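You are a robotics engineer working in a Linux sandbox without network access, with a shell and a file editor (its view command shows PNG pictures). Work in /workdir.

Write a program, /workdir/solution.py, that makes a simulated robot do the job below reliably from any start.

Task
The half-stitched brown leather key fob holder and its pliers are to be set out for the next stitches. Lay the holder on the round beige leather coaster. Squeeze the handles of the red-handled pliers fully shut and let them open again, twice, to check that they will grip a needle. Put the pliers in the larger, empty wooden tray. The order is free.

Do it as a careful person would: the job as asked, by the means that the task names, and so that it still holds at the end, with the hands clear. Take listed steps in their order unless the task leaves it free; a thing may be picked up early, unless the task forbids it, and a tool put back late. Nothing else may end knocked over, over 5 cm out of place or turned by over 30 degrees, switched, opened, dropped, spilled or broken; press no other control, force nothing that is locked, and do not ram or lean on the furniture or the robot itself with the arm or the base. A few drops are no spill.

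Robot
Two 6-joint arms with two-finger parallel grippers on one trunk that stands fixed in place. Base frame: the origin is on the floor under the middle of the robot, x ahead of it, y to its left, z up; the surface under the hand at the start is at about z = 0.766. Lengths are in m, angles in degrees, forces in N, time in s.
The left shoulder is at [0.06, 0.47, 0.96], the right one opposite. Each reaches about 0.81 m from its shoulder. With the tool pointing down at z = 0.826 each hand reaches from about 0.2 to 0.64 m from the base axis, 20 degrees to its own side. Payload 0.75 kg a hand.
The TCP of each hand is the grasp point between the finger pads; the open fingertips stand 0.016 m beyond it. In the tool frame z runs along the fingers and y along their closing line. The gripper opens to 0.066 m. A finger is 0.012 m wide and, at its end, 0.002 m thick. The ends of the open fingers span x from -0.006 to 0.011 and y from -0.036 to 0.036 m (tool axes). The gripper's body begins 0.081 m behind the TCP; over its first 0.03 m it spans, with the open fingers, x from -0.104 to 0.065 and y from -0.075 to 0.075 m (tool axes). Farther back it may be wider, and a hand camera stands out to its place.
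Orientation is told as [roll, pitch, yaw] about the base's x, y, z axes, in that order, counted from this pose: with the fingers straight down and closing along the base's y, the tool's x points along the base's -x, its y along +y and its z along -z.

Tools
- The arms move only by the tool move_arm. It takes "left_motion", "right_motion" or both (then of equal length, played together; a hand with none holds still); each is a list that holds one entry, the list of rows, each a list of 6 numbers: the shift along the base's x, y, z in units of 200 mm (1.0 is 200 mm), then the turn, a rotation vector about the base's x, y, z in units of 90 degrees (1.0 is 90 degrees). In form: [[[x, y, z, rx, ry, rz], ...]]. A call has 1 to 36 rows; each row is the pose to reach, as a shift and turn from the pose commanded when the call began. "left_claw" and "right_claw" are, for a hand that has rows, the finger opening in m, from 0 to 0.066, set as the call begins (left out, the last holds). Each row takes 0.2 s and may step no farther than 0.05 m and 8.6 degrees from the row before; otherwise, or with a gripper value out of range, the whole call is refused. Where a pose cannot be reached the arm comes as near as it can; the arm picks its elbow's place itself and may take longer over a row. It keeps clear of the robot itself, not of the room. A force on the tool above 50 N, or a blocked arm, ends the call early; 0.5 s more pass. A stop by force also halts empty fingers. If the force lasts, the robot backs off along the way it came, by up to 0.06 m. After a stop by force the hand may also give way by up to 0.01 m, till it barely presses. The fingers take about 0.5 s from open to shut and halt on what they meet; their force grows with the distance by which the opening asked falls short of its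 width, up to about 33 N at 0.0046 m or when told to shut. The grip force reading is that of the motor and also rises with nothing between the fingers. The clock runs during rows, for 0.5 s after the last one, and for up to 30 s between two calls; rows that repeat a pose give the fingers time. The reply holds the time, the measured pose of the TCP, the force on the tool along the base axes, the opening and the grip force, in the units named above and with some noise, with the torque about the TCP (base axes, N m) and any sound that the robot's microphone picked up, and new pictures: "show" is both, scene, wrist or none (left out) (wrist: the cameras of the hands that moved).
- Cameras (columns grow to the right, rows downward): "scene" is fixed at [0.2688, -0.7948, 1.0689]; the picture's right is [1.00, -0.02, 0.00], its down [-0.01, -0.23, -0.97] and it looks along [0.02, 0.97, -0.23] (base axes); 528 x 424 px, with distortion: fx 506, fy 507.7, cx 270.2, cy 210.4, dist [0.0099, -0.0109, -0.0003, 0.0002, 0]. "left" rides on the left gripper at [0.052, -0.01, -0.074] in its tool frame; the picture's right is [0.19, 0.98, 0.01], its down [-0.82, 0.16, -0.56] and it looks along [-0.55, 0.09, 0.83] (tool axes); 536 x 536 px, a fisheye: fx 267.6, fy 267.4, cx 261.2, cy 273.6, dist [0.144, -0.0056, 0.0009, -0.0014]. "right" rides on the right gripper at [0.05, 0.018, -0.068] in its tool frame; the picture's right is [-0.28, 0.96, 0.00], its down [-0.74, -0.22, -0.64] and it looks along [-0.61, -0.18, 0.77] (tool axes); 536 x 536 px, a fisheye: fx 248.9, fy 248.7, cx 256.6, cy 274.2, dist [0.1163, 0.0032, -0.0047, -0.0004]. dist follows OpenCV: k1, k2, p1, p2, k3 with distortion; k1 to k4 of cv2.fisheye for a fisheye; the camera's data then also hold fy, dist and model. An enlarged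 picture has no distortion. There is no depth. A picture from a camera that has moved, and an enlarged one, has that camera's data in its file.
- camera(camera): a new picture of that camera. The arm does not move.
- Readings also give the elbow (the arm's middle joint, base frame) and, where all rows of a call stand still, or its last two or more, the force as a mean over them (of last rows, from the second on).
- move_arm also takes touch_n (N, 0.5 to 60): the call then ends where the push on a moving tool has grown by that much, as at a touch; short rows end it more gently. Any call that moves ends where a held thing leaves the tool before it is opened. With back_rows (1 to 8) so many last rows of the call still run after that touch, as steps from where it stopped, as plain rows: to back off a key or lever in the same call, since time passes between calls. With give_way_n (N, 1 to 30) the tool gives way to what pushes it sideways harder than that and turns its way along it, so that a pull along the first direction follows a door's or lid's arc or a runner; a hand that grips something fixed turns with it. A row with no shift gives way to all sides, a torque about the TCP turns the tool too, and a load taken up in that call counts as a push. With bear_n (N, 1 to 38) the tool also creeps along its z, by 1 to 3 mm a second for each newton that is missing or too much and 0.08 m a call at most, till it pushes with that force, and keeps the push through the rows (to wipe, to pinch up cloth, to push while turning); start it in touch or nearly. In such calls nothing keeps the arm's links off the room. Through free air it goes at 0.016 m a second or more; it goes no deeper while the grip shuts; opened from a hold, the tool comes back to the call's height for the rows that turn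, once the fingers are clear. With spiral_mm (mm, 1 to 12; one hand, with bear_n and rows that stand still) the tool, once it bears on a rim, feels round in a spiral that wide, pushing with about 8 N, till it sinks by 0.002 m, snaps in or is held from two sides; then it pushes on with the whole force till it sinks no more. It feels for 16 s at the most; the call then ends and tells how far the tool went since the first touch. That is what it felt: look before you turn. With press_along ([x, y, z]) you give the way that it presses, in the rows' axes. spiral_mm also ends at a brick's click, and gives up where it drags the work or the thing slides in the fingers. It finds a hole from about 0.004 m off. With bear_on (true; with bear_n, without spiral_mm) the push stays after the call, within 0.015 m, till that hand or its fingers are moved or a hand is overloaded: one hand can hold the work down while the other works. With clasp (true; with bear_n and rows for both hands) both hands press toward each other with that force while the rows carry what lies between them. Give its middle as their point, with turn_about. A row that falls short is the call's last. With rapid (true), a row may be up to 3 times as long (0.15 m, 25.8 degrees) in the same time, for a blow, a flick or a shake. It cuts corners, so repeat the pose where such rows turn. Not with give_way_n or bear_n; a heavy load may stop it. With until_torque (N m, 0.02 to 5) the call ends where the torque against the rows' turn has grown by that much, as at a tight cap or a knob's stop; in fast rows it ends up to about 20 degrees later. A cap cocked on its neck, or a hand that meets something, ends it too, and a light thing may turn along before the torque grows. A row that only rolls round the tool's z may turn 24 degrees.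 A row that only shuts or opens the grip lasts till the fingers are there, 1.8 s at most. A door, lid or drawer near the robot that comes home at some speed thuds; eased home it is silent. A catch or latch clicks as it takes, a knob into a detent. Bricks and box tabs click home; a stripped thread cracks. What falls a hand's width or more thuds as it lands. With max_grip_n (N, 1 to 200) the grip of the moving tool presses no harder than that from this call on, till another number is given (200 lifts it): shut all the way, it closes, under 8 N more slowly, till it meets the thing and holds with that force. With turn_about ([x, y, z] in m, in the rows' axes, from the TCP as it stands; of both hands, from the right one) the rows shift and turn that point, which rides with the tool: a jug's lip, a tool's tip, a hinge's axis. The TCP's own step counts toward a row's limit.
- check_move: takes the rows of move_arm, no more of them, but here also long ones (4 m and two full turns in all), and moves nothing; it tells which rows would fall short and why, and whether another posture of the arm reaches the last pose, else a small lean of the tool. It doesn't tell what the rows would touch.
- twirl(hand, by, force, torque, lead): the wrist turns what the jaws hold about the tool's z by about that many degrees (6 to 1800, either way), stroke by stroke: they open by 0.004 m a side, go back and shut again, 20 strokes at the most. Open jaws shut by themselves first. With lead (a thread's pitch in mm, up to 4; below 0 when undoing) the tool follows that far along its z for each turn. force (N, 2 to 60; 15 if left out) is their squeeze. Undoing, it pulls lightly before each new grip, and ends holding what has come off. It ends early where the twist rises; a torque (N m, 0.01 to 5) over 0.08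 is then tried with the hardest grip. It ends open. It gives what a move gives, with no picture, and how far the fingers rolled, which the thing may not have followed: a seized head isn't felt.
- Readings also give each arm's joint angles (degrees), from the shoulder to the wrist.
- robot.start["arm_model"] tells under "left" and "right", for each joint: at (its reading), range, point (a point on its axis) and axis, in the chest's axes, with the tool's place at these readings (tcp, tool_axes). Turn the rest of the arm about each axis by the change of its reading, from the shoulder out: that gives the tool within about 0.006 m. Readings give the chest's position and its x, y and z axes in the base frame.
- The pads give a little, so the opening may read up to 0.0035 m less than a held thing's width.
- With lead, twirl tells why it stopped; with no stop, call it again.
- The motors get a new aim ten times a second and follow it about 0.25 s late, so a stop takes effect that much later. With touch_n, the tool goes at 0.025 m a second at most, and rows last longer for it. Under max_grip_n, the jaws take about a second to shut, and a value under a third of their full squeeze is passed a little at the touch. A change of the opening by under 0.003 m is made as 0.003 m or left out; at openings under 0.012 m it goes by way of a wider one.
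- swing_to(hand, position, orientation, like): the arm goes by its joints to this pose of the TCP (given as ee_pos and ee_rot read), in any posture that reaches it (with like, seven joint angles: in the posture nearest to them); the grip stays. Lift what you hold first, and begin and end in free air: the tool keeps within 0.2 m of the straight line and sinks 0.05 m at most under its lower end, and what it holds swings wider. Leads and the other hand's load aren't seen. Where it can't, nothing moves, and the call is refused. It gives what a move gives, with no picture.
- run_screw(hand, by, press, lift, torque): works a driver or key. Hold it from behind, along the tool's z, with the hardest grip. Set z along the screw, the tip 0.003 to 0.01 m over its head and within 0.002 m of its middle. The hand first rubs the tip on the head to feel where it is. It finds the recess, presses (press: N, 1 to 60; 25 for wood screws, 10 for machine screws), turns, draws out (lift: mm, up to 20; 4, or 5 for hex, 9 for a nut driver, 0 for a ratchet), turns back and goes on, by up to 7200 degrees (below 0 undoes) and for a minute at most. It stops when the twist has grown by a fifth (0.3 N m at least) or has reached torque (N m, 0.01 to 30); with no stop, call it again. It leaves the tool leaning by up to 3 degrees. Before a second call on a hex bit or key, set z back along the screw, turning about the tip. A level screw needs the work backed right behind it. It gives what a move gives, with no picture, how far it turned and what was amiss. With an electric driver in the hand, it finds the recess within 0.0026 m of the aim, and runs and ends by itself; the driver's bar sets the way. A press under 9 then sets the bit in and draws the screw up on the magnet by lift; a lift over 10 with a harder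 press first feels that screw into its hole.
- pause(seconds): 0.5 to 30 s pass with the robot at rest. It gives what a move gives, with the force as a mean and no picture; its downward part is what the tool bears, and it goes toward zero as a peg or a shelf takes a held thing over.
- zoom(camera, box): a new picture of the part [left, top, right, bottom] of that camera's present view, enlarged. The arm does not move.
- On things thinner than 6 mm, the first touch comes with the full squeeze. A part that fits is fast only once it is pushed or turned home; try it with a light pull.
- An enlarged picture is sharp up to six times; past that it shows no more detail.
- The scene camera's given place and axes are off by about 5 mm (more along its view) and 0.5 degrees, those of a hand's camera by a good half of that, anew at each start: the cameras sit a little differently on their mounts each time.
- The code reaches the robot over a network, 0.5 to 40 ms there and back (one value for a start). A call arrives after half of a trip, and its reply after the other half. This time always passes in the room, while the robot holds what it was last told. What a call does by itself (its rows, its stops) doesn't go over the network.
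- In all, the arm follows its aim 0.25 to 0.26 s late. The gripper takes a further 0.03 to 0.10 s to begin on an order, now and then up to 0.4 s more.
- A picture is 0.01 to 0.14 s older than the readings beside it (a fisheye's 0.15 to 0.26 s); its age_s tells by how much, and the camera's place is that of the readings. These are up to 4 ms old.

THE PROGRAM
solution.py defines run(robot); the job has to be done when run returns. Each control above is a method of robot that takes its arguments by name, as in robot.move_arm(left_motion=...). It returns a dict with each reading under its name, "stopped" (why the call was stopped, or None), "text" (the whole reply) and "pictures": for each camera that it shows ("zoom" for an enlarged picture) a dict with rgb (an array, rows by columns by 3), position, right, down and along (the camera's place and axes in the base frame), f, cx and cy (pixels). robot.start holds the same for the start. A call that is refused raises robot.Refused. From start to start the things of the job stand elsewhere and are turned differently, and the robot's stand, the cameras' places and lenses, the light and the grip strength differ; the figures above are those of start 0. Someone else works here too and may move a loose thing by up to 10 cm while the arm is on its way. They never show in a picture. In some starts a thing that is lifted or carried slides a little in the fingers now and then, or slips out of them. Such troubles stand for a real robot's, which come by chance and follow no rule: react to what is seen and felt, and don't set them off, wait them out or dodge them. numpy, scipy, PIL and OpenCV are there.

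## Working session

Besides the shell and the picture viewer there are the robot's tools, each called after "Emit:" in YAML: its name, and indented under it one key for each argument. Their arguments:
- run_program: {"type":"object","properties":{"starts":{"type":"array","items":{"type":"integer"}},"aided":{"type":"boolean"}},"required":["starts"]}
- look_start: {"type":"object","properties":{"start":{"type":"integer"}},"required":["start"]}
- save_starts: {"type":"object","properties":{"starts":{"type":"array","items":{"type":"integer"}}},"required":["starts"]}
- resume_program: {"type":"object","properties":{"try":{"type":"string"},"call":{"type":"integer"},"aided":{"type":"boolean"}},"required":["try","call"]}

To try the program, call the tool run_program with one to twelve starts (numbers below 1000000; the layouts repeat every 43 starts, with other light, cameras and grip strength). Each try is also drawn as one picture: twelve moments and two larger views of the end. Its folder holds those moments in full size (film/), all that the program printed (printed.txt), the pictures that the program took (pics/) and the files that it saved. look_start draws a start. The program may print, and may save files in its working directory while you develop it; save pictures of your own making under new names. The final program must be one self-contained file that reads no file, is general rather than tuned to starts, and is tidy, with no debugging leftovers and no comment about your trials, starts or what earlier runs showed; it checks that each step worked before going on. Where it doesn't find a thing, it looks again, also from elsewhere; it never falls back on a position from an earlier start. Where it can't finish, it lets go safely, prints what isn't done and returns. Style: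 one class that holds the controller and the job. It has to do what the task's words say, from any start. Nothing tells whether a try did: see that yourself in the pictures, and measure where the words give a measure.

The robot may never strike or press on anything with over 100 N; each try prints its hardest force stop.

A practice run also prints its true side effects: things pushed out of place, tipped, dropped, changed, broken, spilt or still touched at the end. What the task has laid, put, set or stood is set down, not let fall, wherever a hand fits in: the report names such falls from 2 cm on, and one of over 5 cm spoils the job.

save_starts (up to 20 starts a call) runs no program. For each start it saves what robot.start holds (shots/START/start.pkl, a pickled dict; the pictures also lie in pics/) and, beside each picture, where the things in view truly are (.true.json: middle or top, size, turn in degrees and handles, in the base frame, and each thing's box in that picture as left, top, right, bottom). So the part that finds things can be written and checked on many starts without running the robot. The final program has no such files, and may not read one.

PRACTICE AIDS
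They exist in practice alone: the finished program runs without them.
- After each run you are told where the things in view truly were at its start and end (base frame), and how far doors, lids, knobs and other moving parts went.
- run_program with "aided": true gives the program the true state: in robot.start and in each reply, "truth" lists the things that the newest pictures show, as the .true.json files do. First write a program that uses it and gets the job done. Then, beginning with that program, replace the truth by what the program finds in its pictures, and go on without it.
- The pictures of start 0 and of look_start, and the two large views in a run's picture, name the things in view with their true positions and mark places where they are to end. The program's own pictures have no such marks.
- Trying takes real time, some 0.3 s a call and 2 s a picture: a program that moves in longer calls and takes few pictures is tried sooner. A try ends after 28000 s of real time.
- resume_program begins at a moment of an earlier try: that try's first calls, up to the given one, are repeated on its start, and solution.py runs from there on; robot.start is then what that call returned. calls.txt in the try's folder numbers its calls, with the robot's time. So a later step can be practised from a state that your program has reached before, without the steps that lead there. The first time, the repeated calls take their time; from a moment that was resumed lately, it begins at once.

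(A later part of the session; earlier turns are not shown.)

```bash
cd /workdir && ls && cat build.sh && wc -l src/*.py && cat src/a_head.py
```

```text
__pycache__
build.sh
final_v1.py
pics
runs
shots
solution.py
src
src_v1
start0
tools
view
#!/bin/bash
cd /workdir
cat src/a_head.py src/b_shapes.py src/c_sense.py src/d_move.py src/e_job.py > tools/core.py
if [ "$1" = final ]; then cp tools/core.py solution.py; else cat tools/core.py src/z_debug.py > solution.py; fi
python3 -m py_compile solution.py && wc -l solution.py
  246 src/a_head.py
  159 src/b_shapes.py
  350 src/c_sense.py
   97 src/d_move.py
  370 src/e_job.py
   38 src/x_exp.py
   25 src/y_resume.py
   13 src/y_shift.py
   87 src/z_debug.py
 1385 total
"""Sets out a leather key fob holder and its pliers for the next stitches.

Each hand first photographs the bench from several places. Features matched between these pictures
give the errors of its joint readings and the height of the bench. The things are then found by their
outlines, and looked at again right before they are taken, before they are set down, and afterwards.

Lengths are in m and angles in radians. A hand's pose is (tip, axes): the point midway between the
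ends of its fingers, and the tool's axes as columns.
"""
from contextlib import suppress
from types import SimpleNamespace

import cv2
import numpy as np
from scipy.ndimage import map_coordinates
from scipy.optimize import minimize
from scipy.spatial.transform import Rotation

DEG = np.pi / 180
UP = np.array([0.0, 0.0, 1.0])
DOWNWARD = np.diag([-1.0, 1.0, -1.0])
SIDE = {"left": 1, "right": -1}

OPEN, EMPTY = 0.066, 0.003  # finger openings: the widest, and one that shows there is nothing between them
TIP = np.array([0.004, 0.0, 0.016])  # the fingers' ends in the tool frame
TIP_HALF_WIDTH = 0.005
# The gripper's outer corners in tool axes, counted from the tip: those of the shut fingers, and of the body.
FINGERS = np.array([[x * (TIP_HALF_WIDTH + 0.25 * min(h, 0.055)), y * (0.003 + 0.4 * h), -h]
                    for h in np.arange(6) * 0.015 for x in (1, -1) for y in (1, -1)])
BODY = np.array([[x, side * y, z] for side in (1, -1)
                 for x, y, z in [(0.065, 0.03, -0.078), (0.0, 0.075, -0.081), (-0.125, 0.03, -0.095)]]) - TIP
PLATE_FRONT, PLATE_TOP = 0.176, 0.84  # the plate that the arms stand on, with the margin that they keep

UPPER_ARM_KINK = 11.3 * DEG  # the upper arm leans by this much when the shoulder reads zero
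MAX_STRETCH = 0.601  # from shoulder to wrist
SOFTNESS = np.array([0.3, 0.36, 0.2, 0.0, 0.8, 0.0]) * DEG  # how far each joint gives per N m
# The friction of each joint in N m, going back and going forward: a constant, and a part per m of reach.
FRICTION = np.array([[-0.3, -0.85, -1.7, 0, -0.37, 0], [0.3, 0.6, 1.7, 0, 0.37, 0]])
FRICTION_PER_REACH = np.array([[0, -6.0, 0, 0, 0, 0], [0, 2.8, 0, 0, 0, 0]])
BRISK, STEADY, CALM, GENTLE = 0.04, 0.026, 0.018, 0.006  # the longest step of a row

# Likely errors of the readings from shoulder to tool (5) and of the camera's turn on its mount (3).
ERROR_SPREAD = np.array([0.2, 0.2, 3.0, 3.0, 3.0, 0.15, 0.15, 0.15]) * DEG

# Where the left hand photographs the bench (the right one mirrors it): x, y, yaw and pitch in degrees.
SURVEY = np.array([[0.30, 0.40, 0, 0], [0.46, 0.36, 0, 0], [0.52, 0.16, -20, 10],
                   [0.40, 0.02, -35, 15], [0.30, 0.06, 0, -5], [0.33, 0.24, 20, -5]])
WORK_CENTRE, WORK_HALF = np.array([0.48, 0.0]), np.array([0.33, 0.54])
PARK = (0.27, 0.42)
# Heights of the tips over the bench: clear of everything, for a look at one thing, before a grasp, and with a load.
HIGH, LOOKOUT, HOVER, CARRY = 0.2, 0.15, 0.11, 0.019
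PRESS = 0.004  # how far below a surface the tips are sent to be sure that they touch it


# ---------------------------------------------------------------------------------------- geometry

def other(hand):
    return "left" if hand == "right" else "right"


def length(v):
    return np.linalg.norm(v, axis=-1)


def unit(v):
    return v / (length(v)[..., None] + 1e-12)


def dot(a, b):
    return np.sum(a * b, axis=-1)


def apply(matrix, v):
    return np.einsum("...ij,...j->...i", matrix, v)


def wrap(angle):
    return (angle + np.pi) % (2 * np.pi) - np.pi


def heading(yaw):
    return np.stack([np.cos(yaw), np.sin(yaw)], axis=-1)


def turned(xy, yaw):
    """Plane vectors turned by yaw."""
    xy = np.asarray(xy, float)
    return xy[..., :1] * heading(yaw) + xy[..., 1:] * heading(yaw + np.pi / 2)


def at_height(xy, z):
    xy = np.asarray(xy, float)
    return np.stack(np.broadcast_arrays(xy[..., 0], xy[..., 1], z), axis=-1)


def rotation(vector):
    vector = np.asarray(vector, float)
    return Rotation.from_rotvec(vector.reshape(-1, 3)).as_matrix().reshape(vector.shape + (3,))


def rotation_vector(matrix):
    return Rotation.from_matrix(matrix).as_rotvec()


def tool_axes(yaw, pitch=0.0, roll=0.0):
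    """Fingers down and closing across yaw; pitch swings their ends toward yaw, roll tips the closing line."""
    angles = np.stack(np.broadcast_arrays(yaw, roll, -pitch), axis=-1)
    return Rotation.from_euler("ZXY", angles.reshape(-1, 3)).as_matrix().reshape(angles.shape + (3,)) @ DOWNWARD


def lean_and_yaw(axes):
    """Splits tool axes into a level rotation vector and the yaw of the upright tool."""
    normal = np.cross(-UP, axes[..., 2])
    lean = unit(normal) * np.arctan2(length(normal), -axes[..., 2, 2])[..., None]
    upright = rotation(-lean) @ axes
    return lean, np.arctan2(-upright[..., 1, 0], -upright[..., 0, 0])


def combinations(*choices):
    return np.stack(np.meshgrid(*choices, indexing="ij"), axis=-1).reshape(-1, len(choices))


def grid(centre, half, step):
    """Plane points around centre; the first index runs along x, the second along y."""
    x, y = (c + np.arange(-h, h, step) for c, h in zip(centre, np.broadcast_to(half, 2)))
    return np.stack(np.meshgrid(x, y, indexing="ij"), axis=-1)


def look_up(chart, points, outside):
    """The values that a chart of the whole work area has at plane points."""
    cells = (points - WORK_CENTRE + WORK_HALF) / (2 * WORK_HALF) * chart.shape
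    return map_coordinates(chart, np.moveaxis(cells, -1, 0), order=0, cval=outside)


def curve(start, goal, bow, share):
    """Coordinates at shares of the way from start to goal; bow holds the way's swerve to the left and its S-bend."""
    swerve = np.asarray(bow) @ np.sin(np.outer([np.pi, 2 * np.pi], share))
    left = np.r_[turned(unit((goal - start)[:2]), np.pi / 2), np.zeros(4)]
    return start + share[:, None] * (goal - start) + swerve[..., None] * left


# ---------------------------------------------------------------------------------------- pictures

def fisheye_radius(picture, angle):
    return angle * np.polyval(np.r_[picture["dist"][::-1], 1.0], angle ** 2)


def to_pixels(picture, rays):
    across = length(rays[..., :2]) + 1e-12
    radius = fisheye_radius(picture, np.minimum(np.arctan2(across, rays[..., 2]), 1.35))
    scaled = rays[..., :2] * (radius / across)[..., None]
    return (scaled * [picture["f"], picture["fy"]] + [picture["cx"], picture["cy"]]).astype(np.float32)


def to_rays(picture, pixels):
    scaled = (pixels - [picture["cx"], picture["cy"]]) / [picture["f"], picture["fy"]]
    angles = np.linspace(0, 1.35, 1000)
    angle = np.interp(length(scaled), fisheye_radius(picture, angles), angles)
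    return at_height(unit(scaled) * np.sin(angle)[..., None], np.cos(angle))


def sample(image, pixels):
    return cv2.remap(image, pixels[..., 0], pixels[..., 1], cv2.INTER_LINEAR)


def clear_pixels(picture, mount, mount_axes, opening):
    """Marks what a hand's picture shows of the room: inside the lens circle, and not the gripper."""
    rows, columns = np.indices(picture["rgb"].shape[:2])
    rays = to_rays(picture, np.stack([columns, rows], axis=-1))
    in_tool = rays @ mount_axes.T
    clear = (rays[..., 2] > np.cos(59 * DEG)) & (in_tool[..., 2] > 0.2)
    for side in (1, -1):
        normals = np.array([[0, -side, 0], [0, side, 0.4], [1, 0, 0.29], [-1, 0, 0.21], [0, 0, 1]])
        limits = np.array([0, 0.003, TIP_HALF_WIDTH, TIP_HALF_WIDTH, 0]) + 0.0025
        rate = in_tool @ normals.T + 1e-12
        crossing = (limits - normals @ (mount - TIP - [0, side * opening / 2, 0])) / rate
        enters, leaves = np.where(rate < 0, crossing, 0).max(-1), np.where(rate > 0, crossing, 0.2).min(-1)
        clear &= np.maximum(enters, 0) > leaves
    return clear.astype(np.float32)


def mount_from_fingers(pictures, mount, mount_axes):
    """Corrects the camera's place in the tool frame by where its pictures show the open fingers' ends."""
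    brightest = np.sort([p["rgb"].max(axis=2) for p in pictures], axis=0)[-2].astype(np.float32)
    plane = grid(TIP[:2], (0.016, 0.046), 0.0001)
    x, y = plane[:, 0, 0], plane[0, :, 1]
    fitted = mount.copy()
    for _ in range(3):
        image = sample(brightest, to_pixels(pictures[0], (at_height(plane, TIP[2]) - fitted) @ mount_axes))
        dark = image < (np.percentile(image, 2) + np.median(image)) / 2
        corners = []
        for side in (1, -1):
            inner = np.where(dark & (side * y > 0.02), side * y, 1.0).min(axis=1)
            edge = inner < inner.min() + 0.001
            corners.append((x[edge].max(), side * np.median(inner[edge])))
        corners = np.array(corners)
        scale = OPEN / (corners[0, 1] - corners[1, 1])
        fitted = TIP + [TIP_HALF_WIDTH, 0, 0] - scale * (at_height(corners.mean(axis=0), TIP[2]) - fitted)
    return fitted if length(fitted - mount) < 0.015 else mount


def features(picture, clear):
    grey = cv2.cvtColor(picture["rgb"], cv2.COLOR_RGB2GRAY)
    mask = cv2.erode(clear.astype(np.uint8), np.ones((9, 9), np.uint8))
    points, marks = cv2.SIFT_create(2500, contrastThreshold=0.008).detectAndCompute(grey, mask)
    if marks is None:
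        return np.zeros((0, 3)), np.zeros((0, 128), np.float32)
    return to_rays(picture, np.array([p.pt for p in points])), np.sqrt(marks / (marks.sum(1, keepdims=True) + 1))


def matched_rays(first, second):
    """Rays to the same spots in two views, as rows of two camera-frame directions."""
    if min(len(first.marks), len(second.marks)) < 20:
        return np.zeros((0, 6))
    pairs = [(a.queryIdx, a.trainIdx) for a, b in cv2.BFMatcher().knnMatch(first.marks, second.marks, k=2)
             if a.distance < 0.75 * b.distance]
    if len(pairs) < 15:
        return np.zeros((0, 6))
    a, b = (view.rays[list(index)] for view, index in zip((first, second), zip(*pairs)))
    _, good = cv2.findEssentialMat(a[:, :2] / a[:, 2:], b[:, :2] / b[:, 2:], np.eye(3), cv2.RANSAC, 0.999, 0.005)
    if good is None or good.sum() < 12:
        return np.zeros((0, 6))
    return np.c_[a, b][good.ravel() > 0]


def streaks(tones):
    """For each pixel of the bench at 1 mm: how much of a thin grey line runs through it, and of a thin dark one."""
    greyness, lightness = tones @ np.float32([-0.5, -0.5, 1]), tones @ np.float32([0, 0.5, 0.5])
    grey = np.zeros_like(greyness)
    for angle in np.arange(16) * np.pi / 16:
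        along, across = np.moveaxis(turned(grid((0.5, 0.5), 9.5, 1), -angle), -1, 0)
        window = np.exp(-(along / 7) ** 4 - (across / 1.3) ** 2 / 2)
        kernel = window * (np.average(across ** 2, weights=window) - across ** 2)
        line, shift = cv2.filter2D(greyness, -1, kernel / np.abs(kernel).sum()), np.rint(7 * heading(angle)).astype(int)
        grey = np.maximum(grey, np.minimum(np.roll(line, shift, (0, 1)), np.roll(line, -shift, (0, 1))))
    dark = cv2.morphologyEx(cv2.GaussianBlur(lightness, (0, 0), 0.8), cv2.MORPH_BLACKHAT, np.ones((7, 7)))
    return np.dstack([cv2.dilate(grey, np.ones((3, 3))), cv2.blur(cv2.dilate(dark, np.ones((7, 7))), (5, 5))])


def robust_step(residuals, x, tolerance, spread):
    """One Gauss-Newton step that ignores residuals far beyond their tolerance and pulls x toward zero."""
    r = residuals(x)
    weight = 1 / (1 + (r / tolerance) ** 2) / max(1.0, tolerance)
    slope = np.array([(residuals(x + 1e-6 * e) - r) * weight / 1e-6 for e in np.eye(len(x))])
    return x - np.linalg.solve(slope @ slope.T + np.diag(spread ** -2), slope @ (r * weight) + x / spread ** 2)
```

Emit:
save_starts:
  starts: [20,21,22,23,24,25,26,27,28,29]

```text
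shots/20: start.pkl, pics/000_scene.true.json, pics/000_right.true.json, pics/000_left.true.json
shots/21: start.pkl, pics/000_scene.true.json, pics/000_right.true.json, pics/000_left.true.json
shots/22: start.pkl, pics/000_scene.true.json, pics/000_right.true.json, pics/000_left.true.json
shots/23: start.pkl, pics/000_scene.true.json, pics/000_right.true.json, pics/000_left.true.json
shots/24: start.pkl, pics/000_scene.true.json, pics/000_right.true.json, pics/000_left.true.json
shots/25: start.pkl, pics/000_scene.true.json, pics/000_right.true.json, pics/000_left.true.json
shots/26: start.pkl, pics/000_scene.true.json, pics/000_right.true.json, pics/000_left.true.json
shots/27: start.pkl, pics/000_scene.true.json, pics/000_right.true.json, pics/000_left.true.json
shots/28: start.pkl, pics/000_scene.true.json, pics/000_right.true.json, pics/000_left.true.json
shots/29: start.pkl, pics/000_scene.true.json, pics/000_right.true.json, pics/000_left.true.json
```

```bash
cd /workdir && cat src/b_shapes.py
```

```text
# ------------------------------------------------------------------------------------------ shapes

def edge_points(polygon, spacing, bright_inside=True):
    """Points along a counterclockwise polygon, as rows of x, y and the direction to the brighter side."""
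    closed = np.r_[polygon, polygon[:1]]
    run = np.r_[0, np.cumsum(length(np.diff(closed, axis=0)))]
    marks = np.arange(spacing / 2, run[-1], spacing)
    before, after = (np.stack([np.interp(marks + d, run, c) for c in closed.T], axis=1) for d in (-2e-4, 2e-4))
    along = np.arctan2(*(after - before).T[::-1])
    return np.c_[(before + after) / 2, along + (np.pi / 2 if bright_inside else -np.pi / 2)]


def rounded_box(half_x, half_y, radius, x=0.0):
    corners = np.array([[1, 1], [-1, 1], [-1, -1], [1, -1]]) * [half_x - radius, half_y - radius] + [x, 0]
    return np.concatenate([c + radius * heading((k + np.linspace(0, 1, 12)) * np.pi / 2)
                           for k, c in enumerate(corners)])


def handle_spine(x):
    """Points on the middle line of the left handle, and its direction there; the jaws point along x from the pivot."""
    cubic = np.polyfit([-0.084, -0.0753, -0.0635, -0.0496, -0.0345, -0.0195],
                       [0.0201, 0.0215, 0.0219, 0.0203, 0.0162, 0.0101], 3)
    return np.c_[x, np.polyval(cubic, x)], np.arctan(np.polyval(np.polyder(cubic), x))


def handle_edges():
    """The outlines of both red handles."""
    spine, slope = handle_spine(np.linspace(-0.084, -0.023, 12))
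    cap = np.linspace(-np.pi / 2, np.pi / 2, 8)
    polygon = np.r_[spine + HANDLE_RADIUS * heading(slope - np.pi / 2),
                    spine[-1] + HANDLE_RADIUS * heading(slope[-1] + cap),
                    (spine + HANDLE_RADIUS * heading(slope + np.pi / 2))[::-1],
                    spine[0] - HANDLE_RADIUS * heading(slope[0] + cap)]
    edges = edge_points(polygon, 0.004)
    return np.r_[edges, edges * [1, -1, -1]]


def layer(z, edges, shown=(-np.inf, np.inf), either_way=False):
    """Edges at height z; each shows while the camera's slant toward its bright side is in this range."""
    return SimpleNamespace(z=z, edges=edges, shown=shown, rectify=np.abs if either_way else np.positive)


LIGHTNESS = np.float32([0.0, 1.0, 0.0])  # weights of the logarithms of red, green and blue
PALENESS = np.float32([-0.5, 0.0, 1.0])
REDNESS = np.float32([1.0, -1.6, 0.6])
HANDLE_RADIUS, HOLDER_TOP = 0.0042, 0.0193
COASTER_RADIUS, COASTER_TOP = 0.0467, 0.0035
TRAY_INSIDE, TRAY_WALL, TRAY_FLOOR, TRAY_RIM = np.array([0.094, 0.064]), 0.005, 0.006, 0.025
FLANGE = np.array([[39.5, 18], [23, 27.5], [-31, 27.5], [-39.5, 17],
                   [-39.5, -17], [-31, -27.5], [23, -27.5], [39.5, -18]]) / 1000

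# Each thing at size 1: the edges it is known by, the yaws and sizes to try, the scores that prove it
# at a new place and at its known one, and the corners of the ground that it covers.
SHAPES = {
    "pliers": SimpleNamespace(
        layers=[layer(HANDLE_RADIUS, handle_edges())],
        colour=REDNESS, contrast=0.2, yaws=np.arange(0, 360, 6) * DEG, sizes=(0.96, 1.04, 1.12),
        sure=0.62, in_place=0.66,
        outline=np.array([[0.03, 0], [-0.055, 0.026], [-0.089, 0.025], [-0.089, -0.025], [-0.055, -0.026]])),
    "holder": SimpleNamespace(
        layers=[layer(HOLDER_TOP, edge_points(rounded_box(0.0084, 0.0135, 0.005, -0.0145), 0.002, False)),
                layer(0.0102, edge_points(rounded_box(0.0313, 0.0213, 0.009, 0.0026), 0.003), (-np.inf, 0.2)),
                layer(0.0015, edge_points(FLANGE, 0.007, False), (-0.1, np.inf))],
        colour=LIGHTNESS, contrast=0.2, yaws=np.arange(0, 360, 10) * DEG, sizes=(0.97, 1.09),
        sure=0.5, in_place=0.58,
        outline=FLANGE),
    "coaster": SimpleNamespace(
        layers=[layer(COASTER_TOP, edge_points(rounded_box(*[COASTER_RADIUS] * 3), 0.004))],
        colour=PALENESS, contrast=0.045, yaws=[0.0], sizes=np.arange(0.9, 1.2, 0.04),
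        sure=0.6, in_place=0.45,
        outline=COASTER_RADIUS * heading(np.arange(12) * 30 * DEG)),
    "tray": SimpleNamespace(
        layers=[layer(TRAY_RIM, edge_points(rounded_box(*TRAY_INSIDE, 0.001), 0.008, False)),
                layer(TRAY_RIM, edge_points(rounded_box(*TRAY_INSIDE + TRAY_WALL, 0.002), 0.016), either_way=True)],
        colour=LIGHTNESS, contrast=0.06, yaws=np.arange(0, 180, 3) * DEG, sizes=np.arange(0.87, 1.2, 0.04),
        sure=0.6, in_place=0.68,
        outline=(TRAY_INSIDE + TRAY_WALL) * np.array([[1, 1], [-1, 1], [-1, -1], [1, -1]])),
}
BASES = {"pliers": "tray", "holder": "coaster"}


def placed(thing, xy, yaw, lift=0.0):
    """The same thing at another place, or at many; lift is its height over the bench."""
    return SimpleNamespace(xy=xy, yaw=yaw, size=thing.size, lift=lift)


def outline(name, thing):
    """The corners of the ground that a thing covers."""
    return thing.xy[..., None, :] + thing.size * turned(SHAPES[name].outline, np.asarray(thing.yaw)[..., None])


def displacement(name, before, after):
    """How far the outline of a thing has shifted between two sightings."""
    if name == "coaster":
        return length(after.xy - before.xy)
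    return length(outline(name, before)[:, None] - outline(name, after)).min(axis=1).max()


def depth_inside(tray, points):
    """How far plane points lie inside the tray's walls; negative outside."""
    return np.min(TRAY_INSIDE * tray.size - np.abs(turned(points - tray.xy, -tray.yaw)), axis=-1)


def ground(name, thing):
    """Points spread over the ground that a thing covers, and a little beyond."""
    corners = outline(name, thing)
    middle = corners.mean(axis=-2, keepdims=True)
    rim = np.concatenate([corners, (corners + np.roll(corners, 1, axis=-2)) / 2], axis=-2)
    return np.concatenate([middle + share * (rim - middle) for share in (0.3, 0.7, 1.1)], axis=-2)


def gripper_corners(tip, axes, opening):
    """The outer corners of the fingers, from their ends upward, and those of the gripper's body."""
    spread = np.asarray(opening)[..., None, None] / 2 * np.sign(FINGERS) * [0, 1, 0]
    return [tip[..., None, :] + corners @ np.swapaxes(axes, -1, -2) for corners in (FINGERS + spread, BODY)]


def hold(name, spots, opening, widths, force=200, max_skew=6, rolls=(-3, 0, 3)):
    """A way to grip a thing at spots of x, y, direction and cost, with all the grasps that it allows."""
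    index, end, skew, pitch, roll = combinations(np.arange(len(spots)), (0, 180), np.arange(-max_skew, max_skew + 1, 3),
                                                 np.arange(-30, 51, 5), rolls).T
    x, y, yaw, cost = np.array(spots, float)[index].T
    cost = cost + (skew / 6) ** 2 + (pitch / 50) ** 2 + (roll / 3) ** 2 + end / 900
    columns = [x, y, 0 * x, yaw + end * DEG, skew * DEG, pitch * DEG, roll * DEG, 0 * x + opening, cost]
    grasps = np.rec.fromarrays(columns, names="x, y, height, yaw, skew, pitch, roll, opening, cost")
    return SimpleNamespace(name=name, grasps=grasps, plain=grasps[(skew == 0) & (roll == 0) & (cost < 0.9)],
                           widths=widths, force=force)


def handle_spots():
    """Spots on either handle; the nearer to the pliers' middle of weight, the better."""
    left = np.c_[np.c_[handle_spine(np.array([-0.04, -0.055, -0.07]))], [0.0, 1.0, 3.0]]
    return np.r_[left, left * [1, -1, -1, 1]]


def holder_hold(widths, **limits):
    """A light hold across the holder that keeps off the threads, which leave the middle of its right side."""
    grip = hold("holder", [(0, 0, 0, 0)], OPEN, widths, force=12, **limits)
    for grasps in (grip.grasps, grip.plain):
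        grasps.x = (np.where(grasps.skew > 7 * DEG, 0.016, -0.012) - 0.012 * np.tan(grasps.skew)
                    + 0.003 * np.tan(grasps.pitch) * np.cos(grasps.yaw))
        grasps.y = -0.02 * grasps.roll * np.cos(grasps.yaw)
    return grip


BOTH_HANDLES = hold("pliers", [(-0.06, 0, 0, 0)], OPEN, (0.035, 0.042))
ONE_HANDLE = hold("pliers", handle_spots(), 0.026, (0.004, 0.012), rolls=(-6, -3, 0, 3, 6))  # leaves the pliers open
BOTH_EDGES = holder_hold((0.0505, 0.063), max_skew=3)
# Tipped sideways, the upper finger passes over the flange to the dome, which leaves room to come askew.
EDGE_AND_DOME = holder_hold((0.043, 0.063), max_skew=30, rolls=(-10, 10))


def squared_up(grasps):
    """Grasps as they are once the closing fingers have turned the thing into line."""
    grasps = grasps.copy()
    grasps.skew = 0.0
    return grasps
```

```bash
cd /workdir && cat src/c_sense.py
```

```text
class Job:
    """The controller of both arms, and the job that they do."""

    def __init__(self, robot):
        self.robot = robot
        self.state = dict(robot.start)
        self.room = None  # a chart of the distance to the nearest loose thing that has no part in the job
        self.squeezes = 0
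        self.set_down_by = {}
        self.arms = {hand: self.describe_arm(hand) for hand in SIDE}

    def describe_arm(self, hand):
        model, picture = self.state["arm_model"][hand], self.state["pictures"][hand]
        points = np.array(model["point"])
        tcp, axes = self.reading(hand)
        camera_axes = rotation(rotation_vector(np.array([picture[k] for k in ("right", "down", "along")]).T))
        return SimpleNamespace(
            shoulder=points[1] + self.state["chest position"],
            upper=length(points[3] - points[1]), fore=length(points[5] - points[3]),
            hand=length(model["tcp"] - points[5]), max_lean=model["range"][1][1] * DEG + UPPER_ARM_KINK,
            mount=axes.T @ (picture["position"] - tcp), mount_axes=axes.T @ camera_axes,
            errors=np.zeros(8), bench=None, views=[], matches=np.zeros((0, 8)),
            overview=[], edges=None, things={}, load=None)

    # ---------------------------------------------------------------------------------- kinematics

    def reading(self, hand, state=None):
        """The TCP and the tool's axes as the motors tell them."""
        state = state or self.state
        axes = Rotation.from_euler("xyz", state[hand + "_ee_rot"], degrees=True).as_matrix() @ DOWNWARD
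        return np.array(state[hand + "_ee_pos"]), axes

    def posture(self, hand, tcp, axes):
        """The elbow-up posture for TCP poses: the angle, axis and pivot of each joint."""
        arm = self.arms[hand]
        wrist = tcp - arm.hand * axes[..., 2]
        span = wrist - arm.shoulder
        stretch, radius, outward = length(span), length(span[..., :2]), unit(span * [1, 1, 0])
        cosine = (stretch ** 2 + arm.upper ** 2 - arm.fore ** 2) / (2 * stretch * arm.upper)
        lean = np.arctan2(radius, span[..., 2]) - np.arccos(np.clip(cosine, -1, 1))
        upper = np.sin(lean)[..., None] * outward + np.cos(lean)[..., None] * UP
        elbow = arm.shoulder + arm.upper * upper
        fore, across = unit(wrist - elbow), np.cross(UP, outward)
        fold, bend = (np.arccos(np.clip(dot(fore, link), -1, 1)) for link in (upper, axes[..., 2]))
        waist = np.arctan2(span[..., 1], span[..., 0])
        joint_axes = np.broadcast_arrays(UP, across, across, fore, unit(np.cross(fore, axes[..., 2])), axes[..., 2])
        pivots = np.broadcast_arrays(arm.shoulder, arm.shoulder, elbow, wrist, wrist, wrist)
        spin = np.stack(joint_axes, axis=-1)
        shift = np.stack([np.cross(a, tcp - p) for a, p in zip(joint_axes, pivots)], axis=-1)
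        return SimpleNamespace(angles=np.stack([waist, lean, fold, 0 * bend, bend, 0 * bend], axis=-1),
                               waist=waist, lean=lean, bend=bend, stretch=stretch, radius=radius,
                               spin=spin, shift=shift)

    def corrected(self, hand, tcp, axes, sign=1):
        """Turns read TCP poses into true ones or, with sign -1, true ones into read ones."""
        posture = self.posture(hand, tcp, axes)
        errors = sign * np.r_[0, self.arms[hand].errors[:5]]
        return tcp + posture.shift @ errors, rotation(posture.spin @ errors) @ axes

    def pose(self, hand):
        tcp, axes = self.corrected(hand, *self.reading(hand))
        return tcp + axes @ TIP, axes

    def to_reading(self, hand, tip, axes):
        return self.corrected(hand, tip - axes @ TIP, axes, -1)

    # --------------------------------------------------------------------------------- calibration

    def add_view(self, hand, shot):
        """Files a hand's picture with its pose, and matches it with the most alike of the earlier ones."""
        arm, picture = self.arms[hand], shot["pictures"][hand]
        tcp, axes = self.reading(hand, shot)
        posture = self.posture(hand, tcp, axes)
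        clear = clear_pixels(picture, arm.mount, arm.mount_axes, shot[hand + "_opening"])
        view = SimpleNamespace(hand=hand, picture=picture, tcp=tcp, axes=axes, spin=posture.spin,
                               shift=posture.shift, clear=clear, tones=np.log(picture["rgb"] + np.float32(10)))
        view.rays, view.marks = features(picture, clear)
        unlike = {k: length(old.tcp - tcp) + 0.1 * length(rotation_vector(old.axes.T @ axes))
                  for k, old in enumerate(arm.views) if length(old.tcp - tcp) > 0.025}
        for k in sorted(unlike, key=unlike.get)[:4]:
            rays = matched_rays(arm.views[k], view)
            arm.matches = np.r_[arm.matches, np.c_[np.tile([k, len(arm.views)], (len(rays), 1)), rays]]
        arm.views.append(view)
        return view

    def cameras(self, hand, views, errors):
        """The true places and axes of the camera in these views, if the readings have these errors."""
        arm, joints = self.arms[hand], np.r_[0, errors[:5]]
        axes = rotation([v.spin @ joints for v in views]) @ np.array([v.axes for v in views])
        places = np.array([v.tcp + v.shift @ joints for v in views]) + axes @ arm.mount
        return places, axes @ arm.mount_axes @ rotation(errors[5:8])

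    def calibrate(self, hand):
        """Fits the errors of the readings and the height of the bench to all matched features."""
        arm = self.arms[hand]
        first, second = arm.matches[:, :2].astype(int).T

        def sight_lines(x):
            places, axes = self.cameras(hand, arm.views, x)
            return (places[first], apply(axes[first], arm.matches[:, 2:5]),
                    places[second], apply(axes[second], arm.matches[:, 5:8]))

        def misses(x):
            """By how many pixels the two sight lines of each match miss each other."""
            p, a, q, b = sight_lines(x)
            across_a, across_b = np.cross(q - p, a), np.cross(q - p, b)
            return 260 * dot(across_a, b) / np.hypot(length(across_a), length(across_b))

        def misses_on_bench(x):
            """The same, and by how many pixels they fail to meet on the bench."""
            p, a, q, b = sight_lines(x)
            spot = p + a * ((x[8] - p[:, 2]) / np.minimum(a[:, 2], -0.01))[:, None]
            return np.r_[misses(x), 180 * dot(np.cross(unit(spot - q), b), unit(np.cross(q - p, b)))]

        tolerances = [1.0, 0.5, 0.5]
        if arm.bench is None:
            for tolerance in np.geomspace(20, 0.5, 10):
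                arm.errors = robust_step(misses, arm.errors, tolerance, ERROR_SPREAD)
            p, a, q, b = sight_lines(arm.errors)
            normal = np.cross(a, b)
            depth = dot(np.cross(q - p, b), normal) / (dot(normal, normal) + 1e-12)
            heights = (p[:, 2] + depth * a[:, 2])[(length(normal) > 0.15) & (a[:, 2] < -0.6) & (depth < 0.6)]
            if len(heights) < 40:
                raise RuntimeError(f"the {hand} camera does not show the bench")
            arm.bench = max(heights, key=lambda z: np.sum(np.abs(heights - z) < 0.003))
            tolerances = np.geomspace(2, 0.5, 10)
        x = np.r_[arm.errors, arm.bench]
        for tolerance in tolerances:
            x = robust_step(misses_on_bench, x, tolerance, np.r_[ERROR_SPREAD, 10.0])
        arm.errors, arm.bench = x[:8], x[8]

    # ------------------------------------------------------------------------------------- finding

    def project(self, view, points, height):
        """The sight lines of a view to plane points at a height over the bench, and their pixels."""
        arm = self.arms[view.hand]
        (place,), (axes,) = self.cameras(view.hand, [view], arm.errors)
        rays = at_height(points, arm.bench + height) - place
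        return rays, to_pixels(view.picture, rays @ axes)

    def blend(self, views, plane, height, blur, measure):
        """Measures something on a level plane in each view, and blends the results, the steepest views foremost."""
        total, weights = 0.0, 0.0
        for view in views:
            rays, pixels = self.project(view, plane, height)
            seen = cv2.GaussianBlur(sample(view.clear, pixels), (0, 0), blur) > 0.9
            weight = seen * np.clip(-unit(rays)[..., 2], 0, 1) ** 16
            total, weights = total + weight[..., None] * measure(sample(view.tones, pixels), rays), weights + weight
        return np.float32(total / np.maximum(weights, 1e-30)[..., None]), weights > 1e-15

    def slopes(self, views, colour, plane, height, blur):
        """For each point of a level plane: the step in colour across it, if it is seen, and the camera's slant."""
        def measure(tones, rays):
            image = cv2.GaussianBlur(tones @ colour, (0, 0), blur)
            return np.dstack([*np.gradient(image * 2.5 * blur), rays[..., :2] / rays[..., 2:]])

        values, seen = self.blend(views, plane, height, blur, measure)
        return values[..., :2], seen, values[..., 2:]

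    def candidates(self, shape, views, centre, half, lift):
        """The best few rough places of a shape within half of centre, as x, y, yaw and size."""
        step, border = 0.002, 80
        plane = grid(centre, np.asarray(half) + border * step, step)
        directions = heading(np.arange(16) * np.pi / 8).astype(np.float32)
        votes = []
        for part in shape.layers:
            slope, _, slant = self.slopes(views, shape.colour, plane, lift + part.z, 1.1)
            slope = slope / np.hypot(length(slope), shape.contrast)[..., None]
            votes.append([part.rectify(slope @ d) ** 3 * (np.digitize(slant @ d, part.shown) == 1) for d in directions])
        inner = plane[border:-border, border:-border]
        rows, columns = inner.shape[:2]
        settings = combinations(shape.yaws, shape.sizes)
        best, winner = np.full((rows, columns), -np.inf, np.float32), np.zeros((rows, columns), int)
        for index, (yaw, size) in enumerate(settings):
            score = np.zeros_like(best)
            for part, vote in zip(shape.layers, votes):
                cells = np.rint(turned(part.edges[:, :2], yaw) * size / step).astype(int) + border
                bins = np.rint((part.edges[:, 2] + yaw) * 8 / np.pi).astype(int) % 16
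                for (i, j), k in zip(cells, bins):
                    score += vote[k][i:i + rows, j:j + columns]
            winner[score > best] = index
            best = np.maximum(best, score)
        found = []
        for _ in range(4):
            cell = np.unravel_index(best.argmax(), best.shape)
            found.append(np.r_[inner[cell], settings[winner[cell]]])
            best[length(inner - inner[cell]) < 0.02] = -np.inf
        return found

    def fit(self, shape, views, guess, lift):
        """Lays a shape exactly on the edges near a rough place; its score tells how well they agree."""
        step = 0.0006
        extent = max(length(part.edges[:, :2]).max() for part in shape.layers)
        plane = grid(guess[:2], 1.25 * extent + 0.015, step)
        scale = 0.002 * np.array([1, 1, 1 / extent, 1 / extent])
        sights = np.array([self.project(view, guess[:2], 0.0)[0] for view in views])
        slant = min(sights[:, :2] / sights[:, 2:], key=length)
        shown = [part.edges[np.digitize(heading(part.edges[:, 2] + guess[2]) @ slant, part.shown) == 1]
                 for part in shape.layers]

        def probe(x, fields):
            """For each edge point: the step in colour across it, along it, and whether it is seen."""
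            rows = []
            for part, edges, (slope, seen, _) in zip(shape.layers, shown, fields):
                cells = ((x[:2] + x[3] * turned(edges[:, :2], x[2]) - plane[0, 0]) / step).T
                values = np.stack([map_coordinates(slope[..., k], cells, order=1) for k in (0, 1)], axis=-1)
                values = part.rectify(turned(values, -edges[:, 2] - x[2]))
                rows.append(np.c_[values, map_coordinates(seen, cells, order=0)])
            return np.concatenate(rows).T

        def misfit(change):
            across = probe(x + change * scale, fields)[0]
            return 2e-4 * dot(change, change) - np.tanh(across / (4 * shape.contrast)).mean()

        x = np.array(guess, float)
        for blur in (3.0, 1.3):
            fields = [self.slopes(views, shape.colour, plane, lift + part.z * x[3], blur) for part in shape.layers]
            x = x + scale * minimize(misfit, np.zeros(4), method="Nelder-Mead",
                                     options={"initial_simplex": np.eye(5, 4) - 0.2, "xatol": 0.02, "fatol": 1e-4}).x
            if blur == 3.0:
                across, along, seen = probe(x, fields)
        agreement = (across / np.sqrt(across ** 2 + along ** 2 + shape.contrast ** 2)) ** 3
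        support = np.mean(agreement * seen) * (shape.sizes[0] - 0.1 < x[3] < shape.sizes[-1] + 0.15)
        return SimpleNamespace(xy=x[:2], yaw=x[2], size=x[3], lift=lift,
                               seen=seen.mean(), support=support, score=support / max(seen.mean(), 0.7))

    def fits(self, name, views, centre, half, lift=0.0):
        """The convincing fits of a thing within half of centre and by lift over the bench, the best first."""
        shape = SHAPES[name]
        found = [self.fit(shape, views, guess, lift) for guess in self.candidates(shape, views, centre, half, lift)]
        return sorted((thing for thing in found if thing.score >= shape.sure), key=lambda thing: -thing.score)

    def note(self, hand, name, thing):
        """Keeps where a hand saw a thing; the other hand keeps a sighting of its own unless the thing has moved."""
        thing.witness = hand
        theirs = self.arms[other(hand)].things.get(name, thing)
        if theirs.witness == hand or displacement(name, theirs, thing) > 0.03:
            self.arms[other(hand)].things[name] = thing
        self.arms[hand].things[name] = thing

    def photograph(self, hand):
        return self.command(hand, np.zeros((1, 6)), show="wrist")

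    def look(self, hand):
        view = self.add_view(hand, self.photograph(hand))
        self.calibrate(hand)
        return view

    def hide(self, view, name, thing):
        """Blanks a thing out of a view, so that it does not count against what lies beneath it."""
        _, pixels = self.project(view, outline(name, thing), thing.lift + np.array([[0.0], [0.014]]))
        cv2.fillConvexPoly(view.clear, cv2.convexHull(pixels.reshape(-1, 2).astype(np.int32)), 0)

    def refit(self, name, view):
        """Fits a thing near where it is known to be, and tells how far from there it came out."""
        known = self.arms[view.hand].things[name]
        thing = self.fit(SHAPES[name], [view], np.r_[known.xy, known.yaw, known.size], known.lift)
        return thing, displacement(name, known, thing)

    def spot(self, name, view):
        """Finds a thing in a view: by a part of it if it has stayed in place, else by most of it."""
        things = self.arms[view.hand].things
        if name == "coaster":
            self.hide(view, "holder", things["holder"])
        if name == "holder":
            things[name].lift = self.floor(view.hand, things[name].xy)
        thing, shift = self.refit(name, view)
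        if thing.support / max(thing.seen, 0.3) < SHAPES[name].in_place or shift > 0.01:
            found = self.fits(name, [view], things[name].xy, 0.14, things[name].lift)
            if not found:
                return False
            thing = found[0]
        if name == "pliers":  # they look larger when they lie or lean on something
            shift = (things[name].size / thing.size - 1) * self.project(view, thing.xy, thing.lift)[0]
            thing = placed(things[name], thing.xy + shift[:2], thing.yaw, max(thing.lift + shift[2], 0.0))
        self.note(view.hand, name, thing)
        return True

    def inspect(self, hand, *names):
        """Looks for things from above the first one, from up to three sides, and failing that all over the bench."""
        arm = self.arms[hand]
        self.park(other(hand))
        for turn in (0, 50 * DEG, -50 * DEG):
            middle = at_height(outline(names[0], arm.things[names[0]]).mean(axis=0), arm.bench + LOOKOUT)
            yaw = self.posture(hand, middle, DOWNWARD).waist + turn
            self.travel(hand, middle - at_height(0.04 * heading(yaw), 0.0), tool_axes(yaw))
            view = self.look(hand)
            names = [name for name in names if not self.spot(name, view)]
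            if not names:
                return
        self.survey(names)

    def scan(self, hand, height, shift):
        """Photographs this hand's half of the bench from above, and parks the hand."""
        arm, side, shots = self.arms[hand], SIDE[hand], []
        for x, y, yaw, pitch in SURVEY + shift:
            self.travel(hand, np.array([x, side * y, height]), tool_axes(side * yaw * DEG, pitch * DEG))
            shots.append(self.photograph(hand))
        if not arm.views:
            arm.mount = mount_from_fingers([shot["pictures"][hand] for shot in shots], arm.mount, arm.mount_axes)
        arm.overview = [self.add_view(hand, shot) for shot in shots]
        self.calibrate(hand)
        self.park(hand)
        slope, seen, _ = self.slopes(arm.overview, LIGHTNESS, grid(WORK_CENTRE, WORK_HALF, 0.002), 0.002, 1.1)
        arm.edges = cv2.dilate(np.where(seen, length(slope), 1).astype(np.float32), np.ones((11, 11)))

    def survey(self, names):
        """Searches the whole bench for these things with both hands, if need be again from other places."""
        for shift in ([0, 0, 0, 0], [-0.04, -0.05, -30, -5], [0.02, 0.04, 25, 10]):
            for hand in SIDE:
                self.park(hand)
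            for hand in SIDE:
                self.scan(hand, self.high(), shift)
            missing = []
            for name in names:
                sightings = [(self.merit(hand, name, thing), hand, thing) for hand, arm in self.arms.items()
                             for thing in self.fits(name, arm.overview, WORK_CENTRE, WORK_HALF)]
                sightings = sorted((s for s in sightings if s[0] >= SHAPES[name].sure), key=lambda s: s[0])
                for _, hand, thing in sightings:
                    self.note(hand, name, thing)
                if not sightings:
                    missing.append(name)
            names = missing
            if not names:
                self.chart_room()
                return
        raise LookupError("not found: " + ", ".join(names))

    def merit(self, hand, name, thing):
        """The score of a sighting, less the edges inside a thing that should be plain and empty."""
        if name not in BASES.values():
            return thing.score
        inside = (ground(name, thing) + thing.xy) / 2
        return thing.score - max(np.median(look_up(self.arms[hand].edges, inside, 1.0)) - 0.1, 0)

    def chart_room(self):
        """Charts the needles and other loose things by the grey lines that they make on the wood; threads are dark."""
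        plane = grid(WORK_CENTRE, WORK_HALF, 0.001)
        bare = np.ones(plane.shape[:2], bool)
        for arm in self.arms.values():
            values, seen = self.blend(arm.overview, plane, 0.0005, 6.0, lambda tones, _: streaks(tones))
            (grey, dark), (usual_grey, usual_dark) = np.moveaxis(values, -1, 0), np.percentile(values[seen], 40, axis=0)
            marks = np.uint8((grey > 2.5 * usual_grey + 0.005) & (dark - usual_dark < 5.5 * grey))
            for name, thing in arm.things.items():
                corners = np.int32((outline(name, thing) - plane[0, 0])[:, ::-1] * 1000)
                cv2.polylines(cv2.fillConvexPoly(marks, corners, 0), [corners], True, 0, 20)
            _, labels, stats, _ = cv2.connectedComponentsWithStats(marks)
            bare &= (labels == 0) | (stats[labels, cv2.CC_STAT_AREA] < 40)
        self.room = 0.001 * cv2.distanceTransform(np.uint8(bare), cv2.DIST_L2, 5)
```

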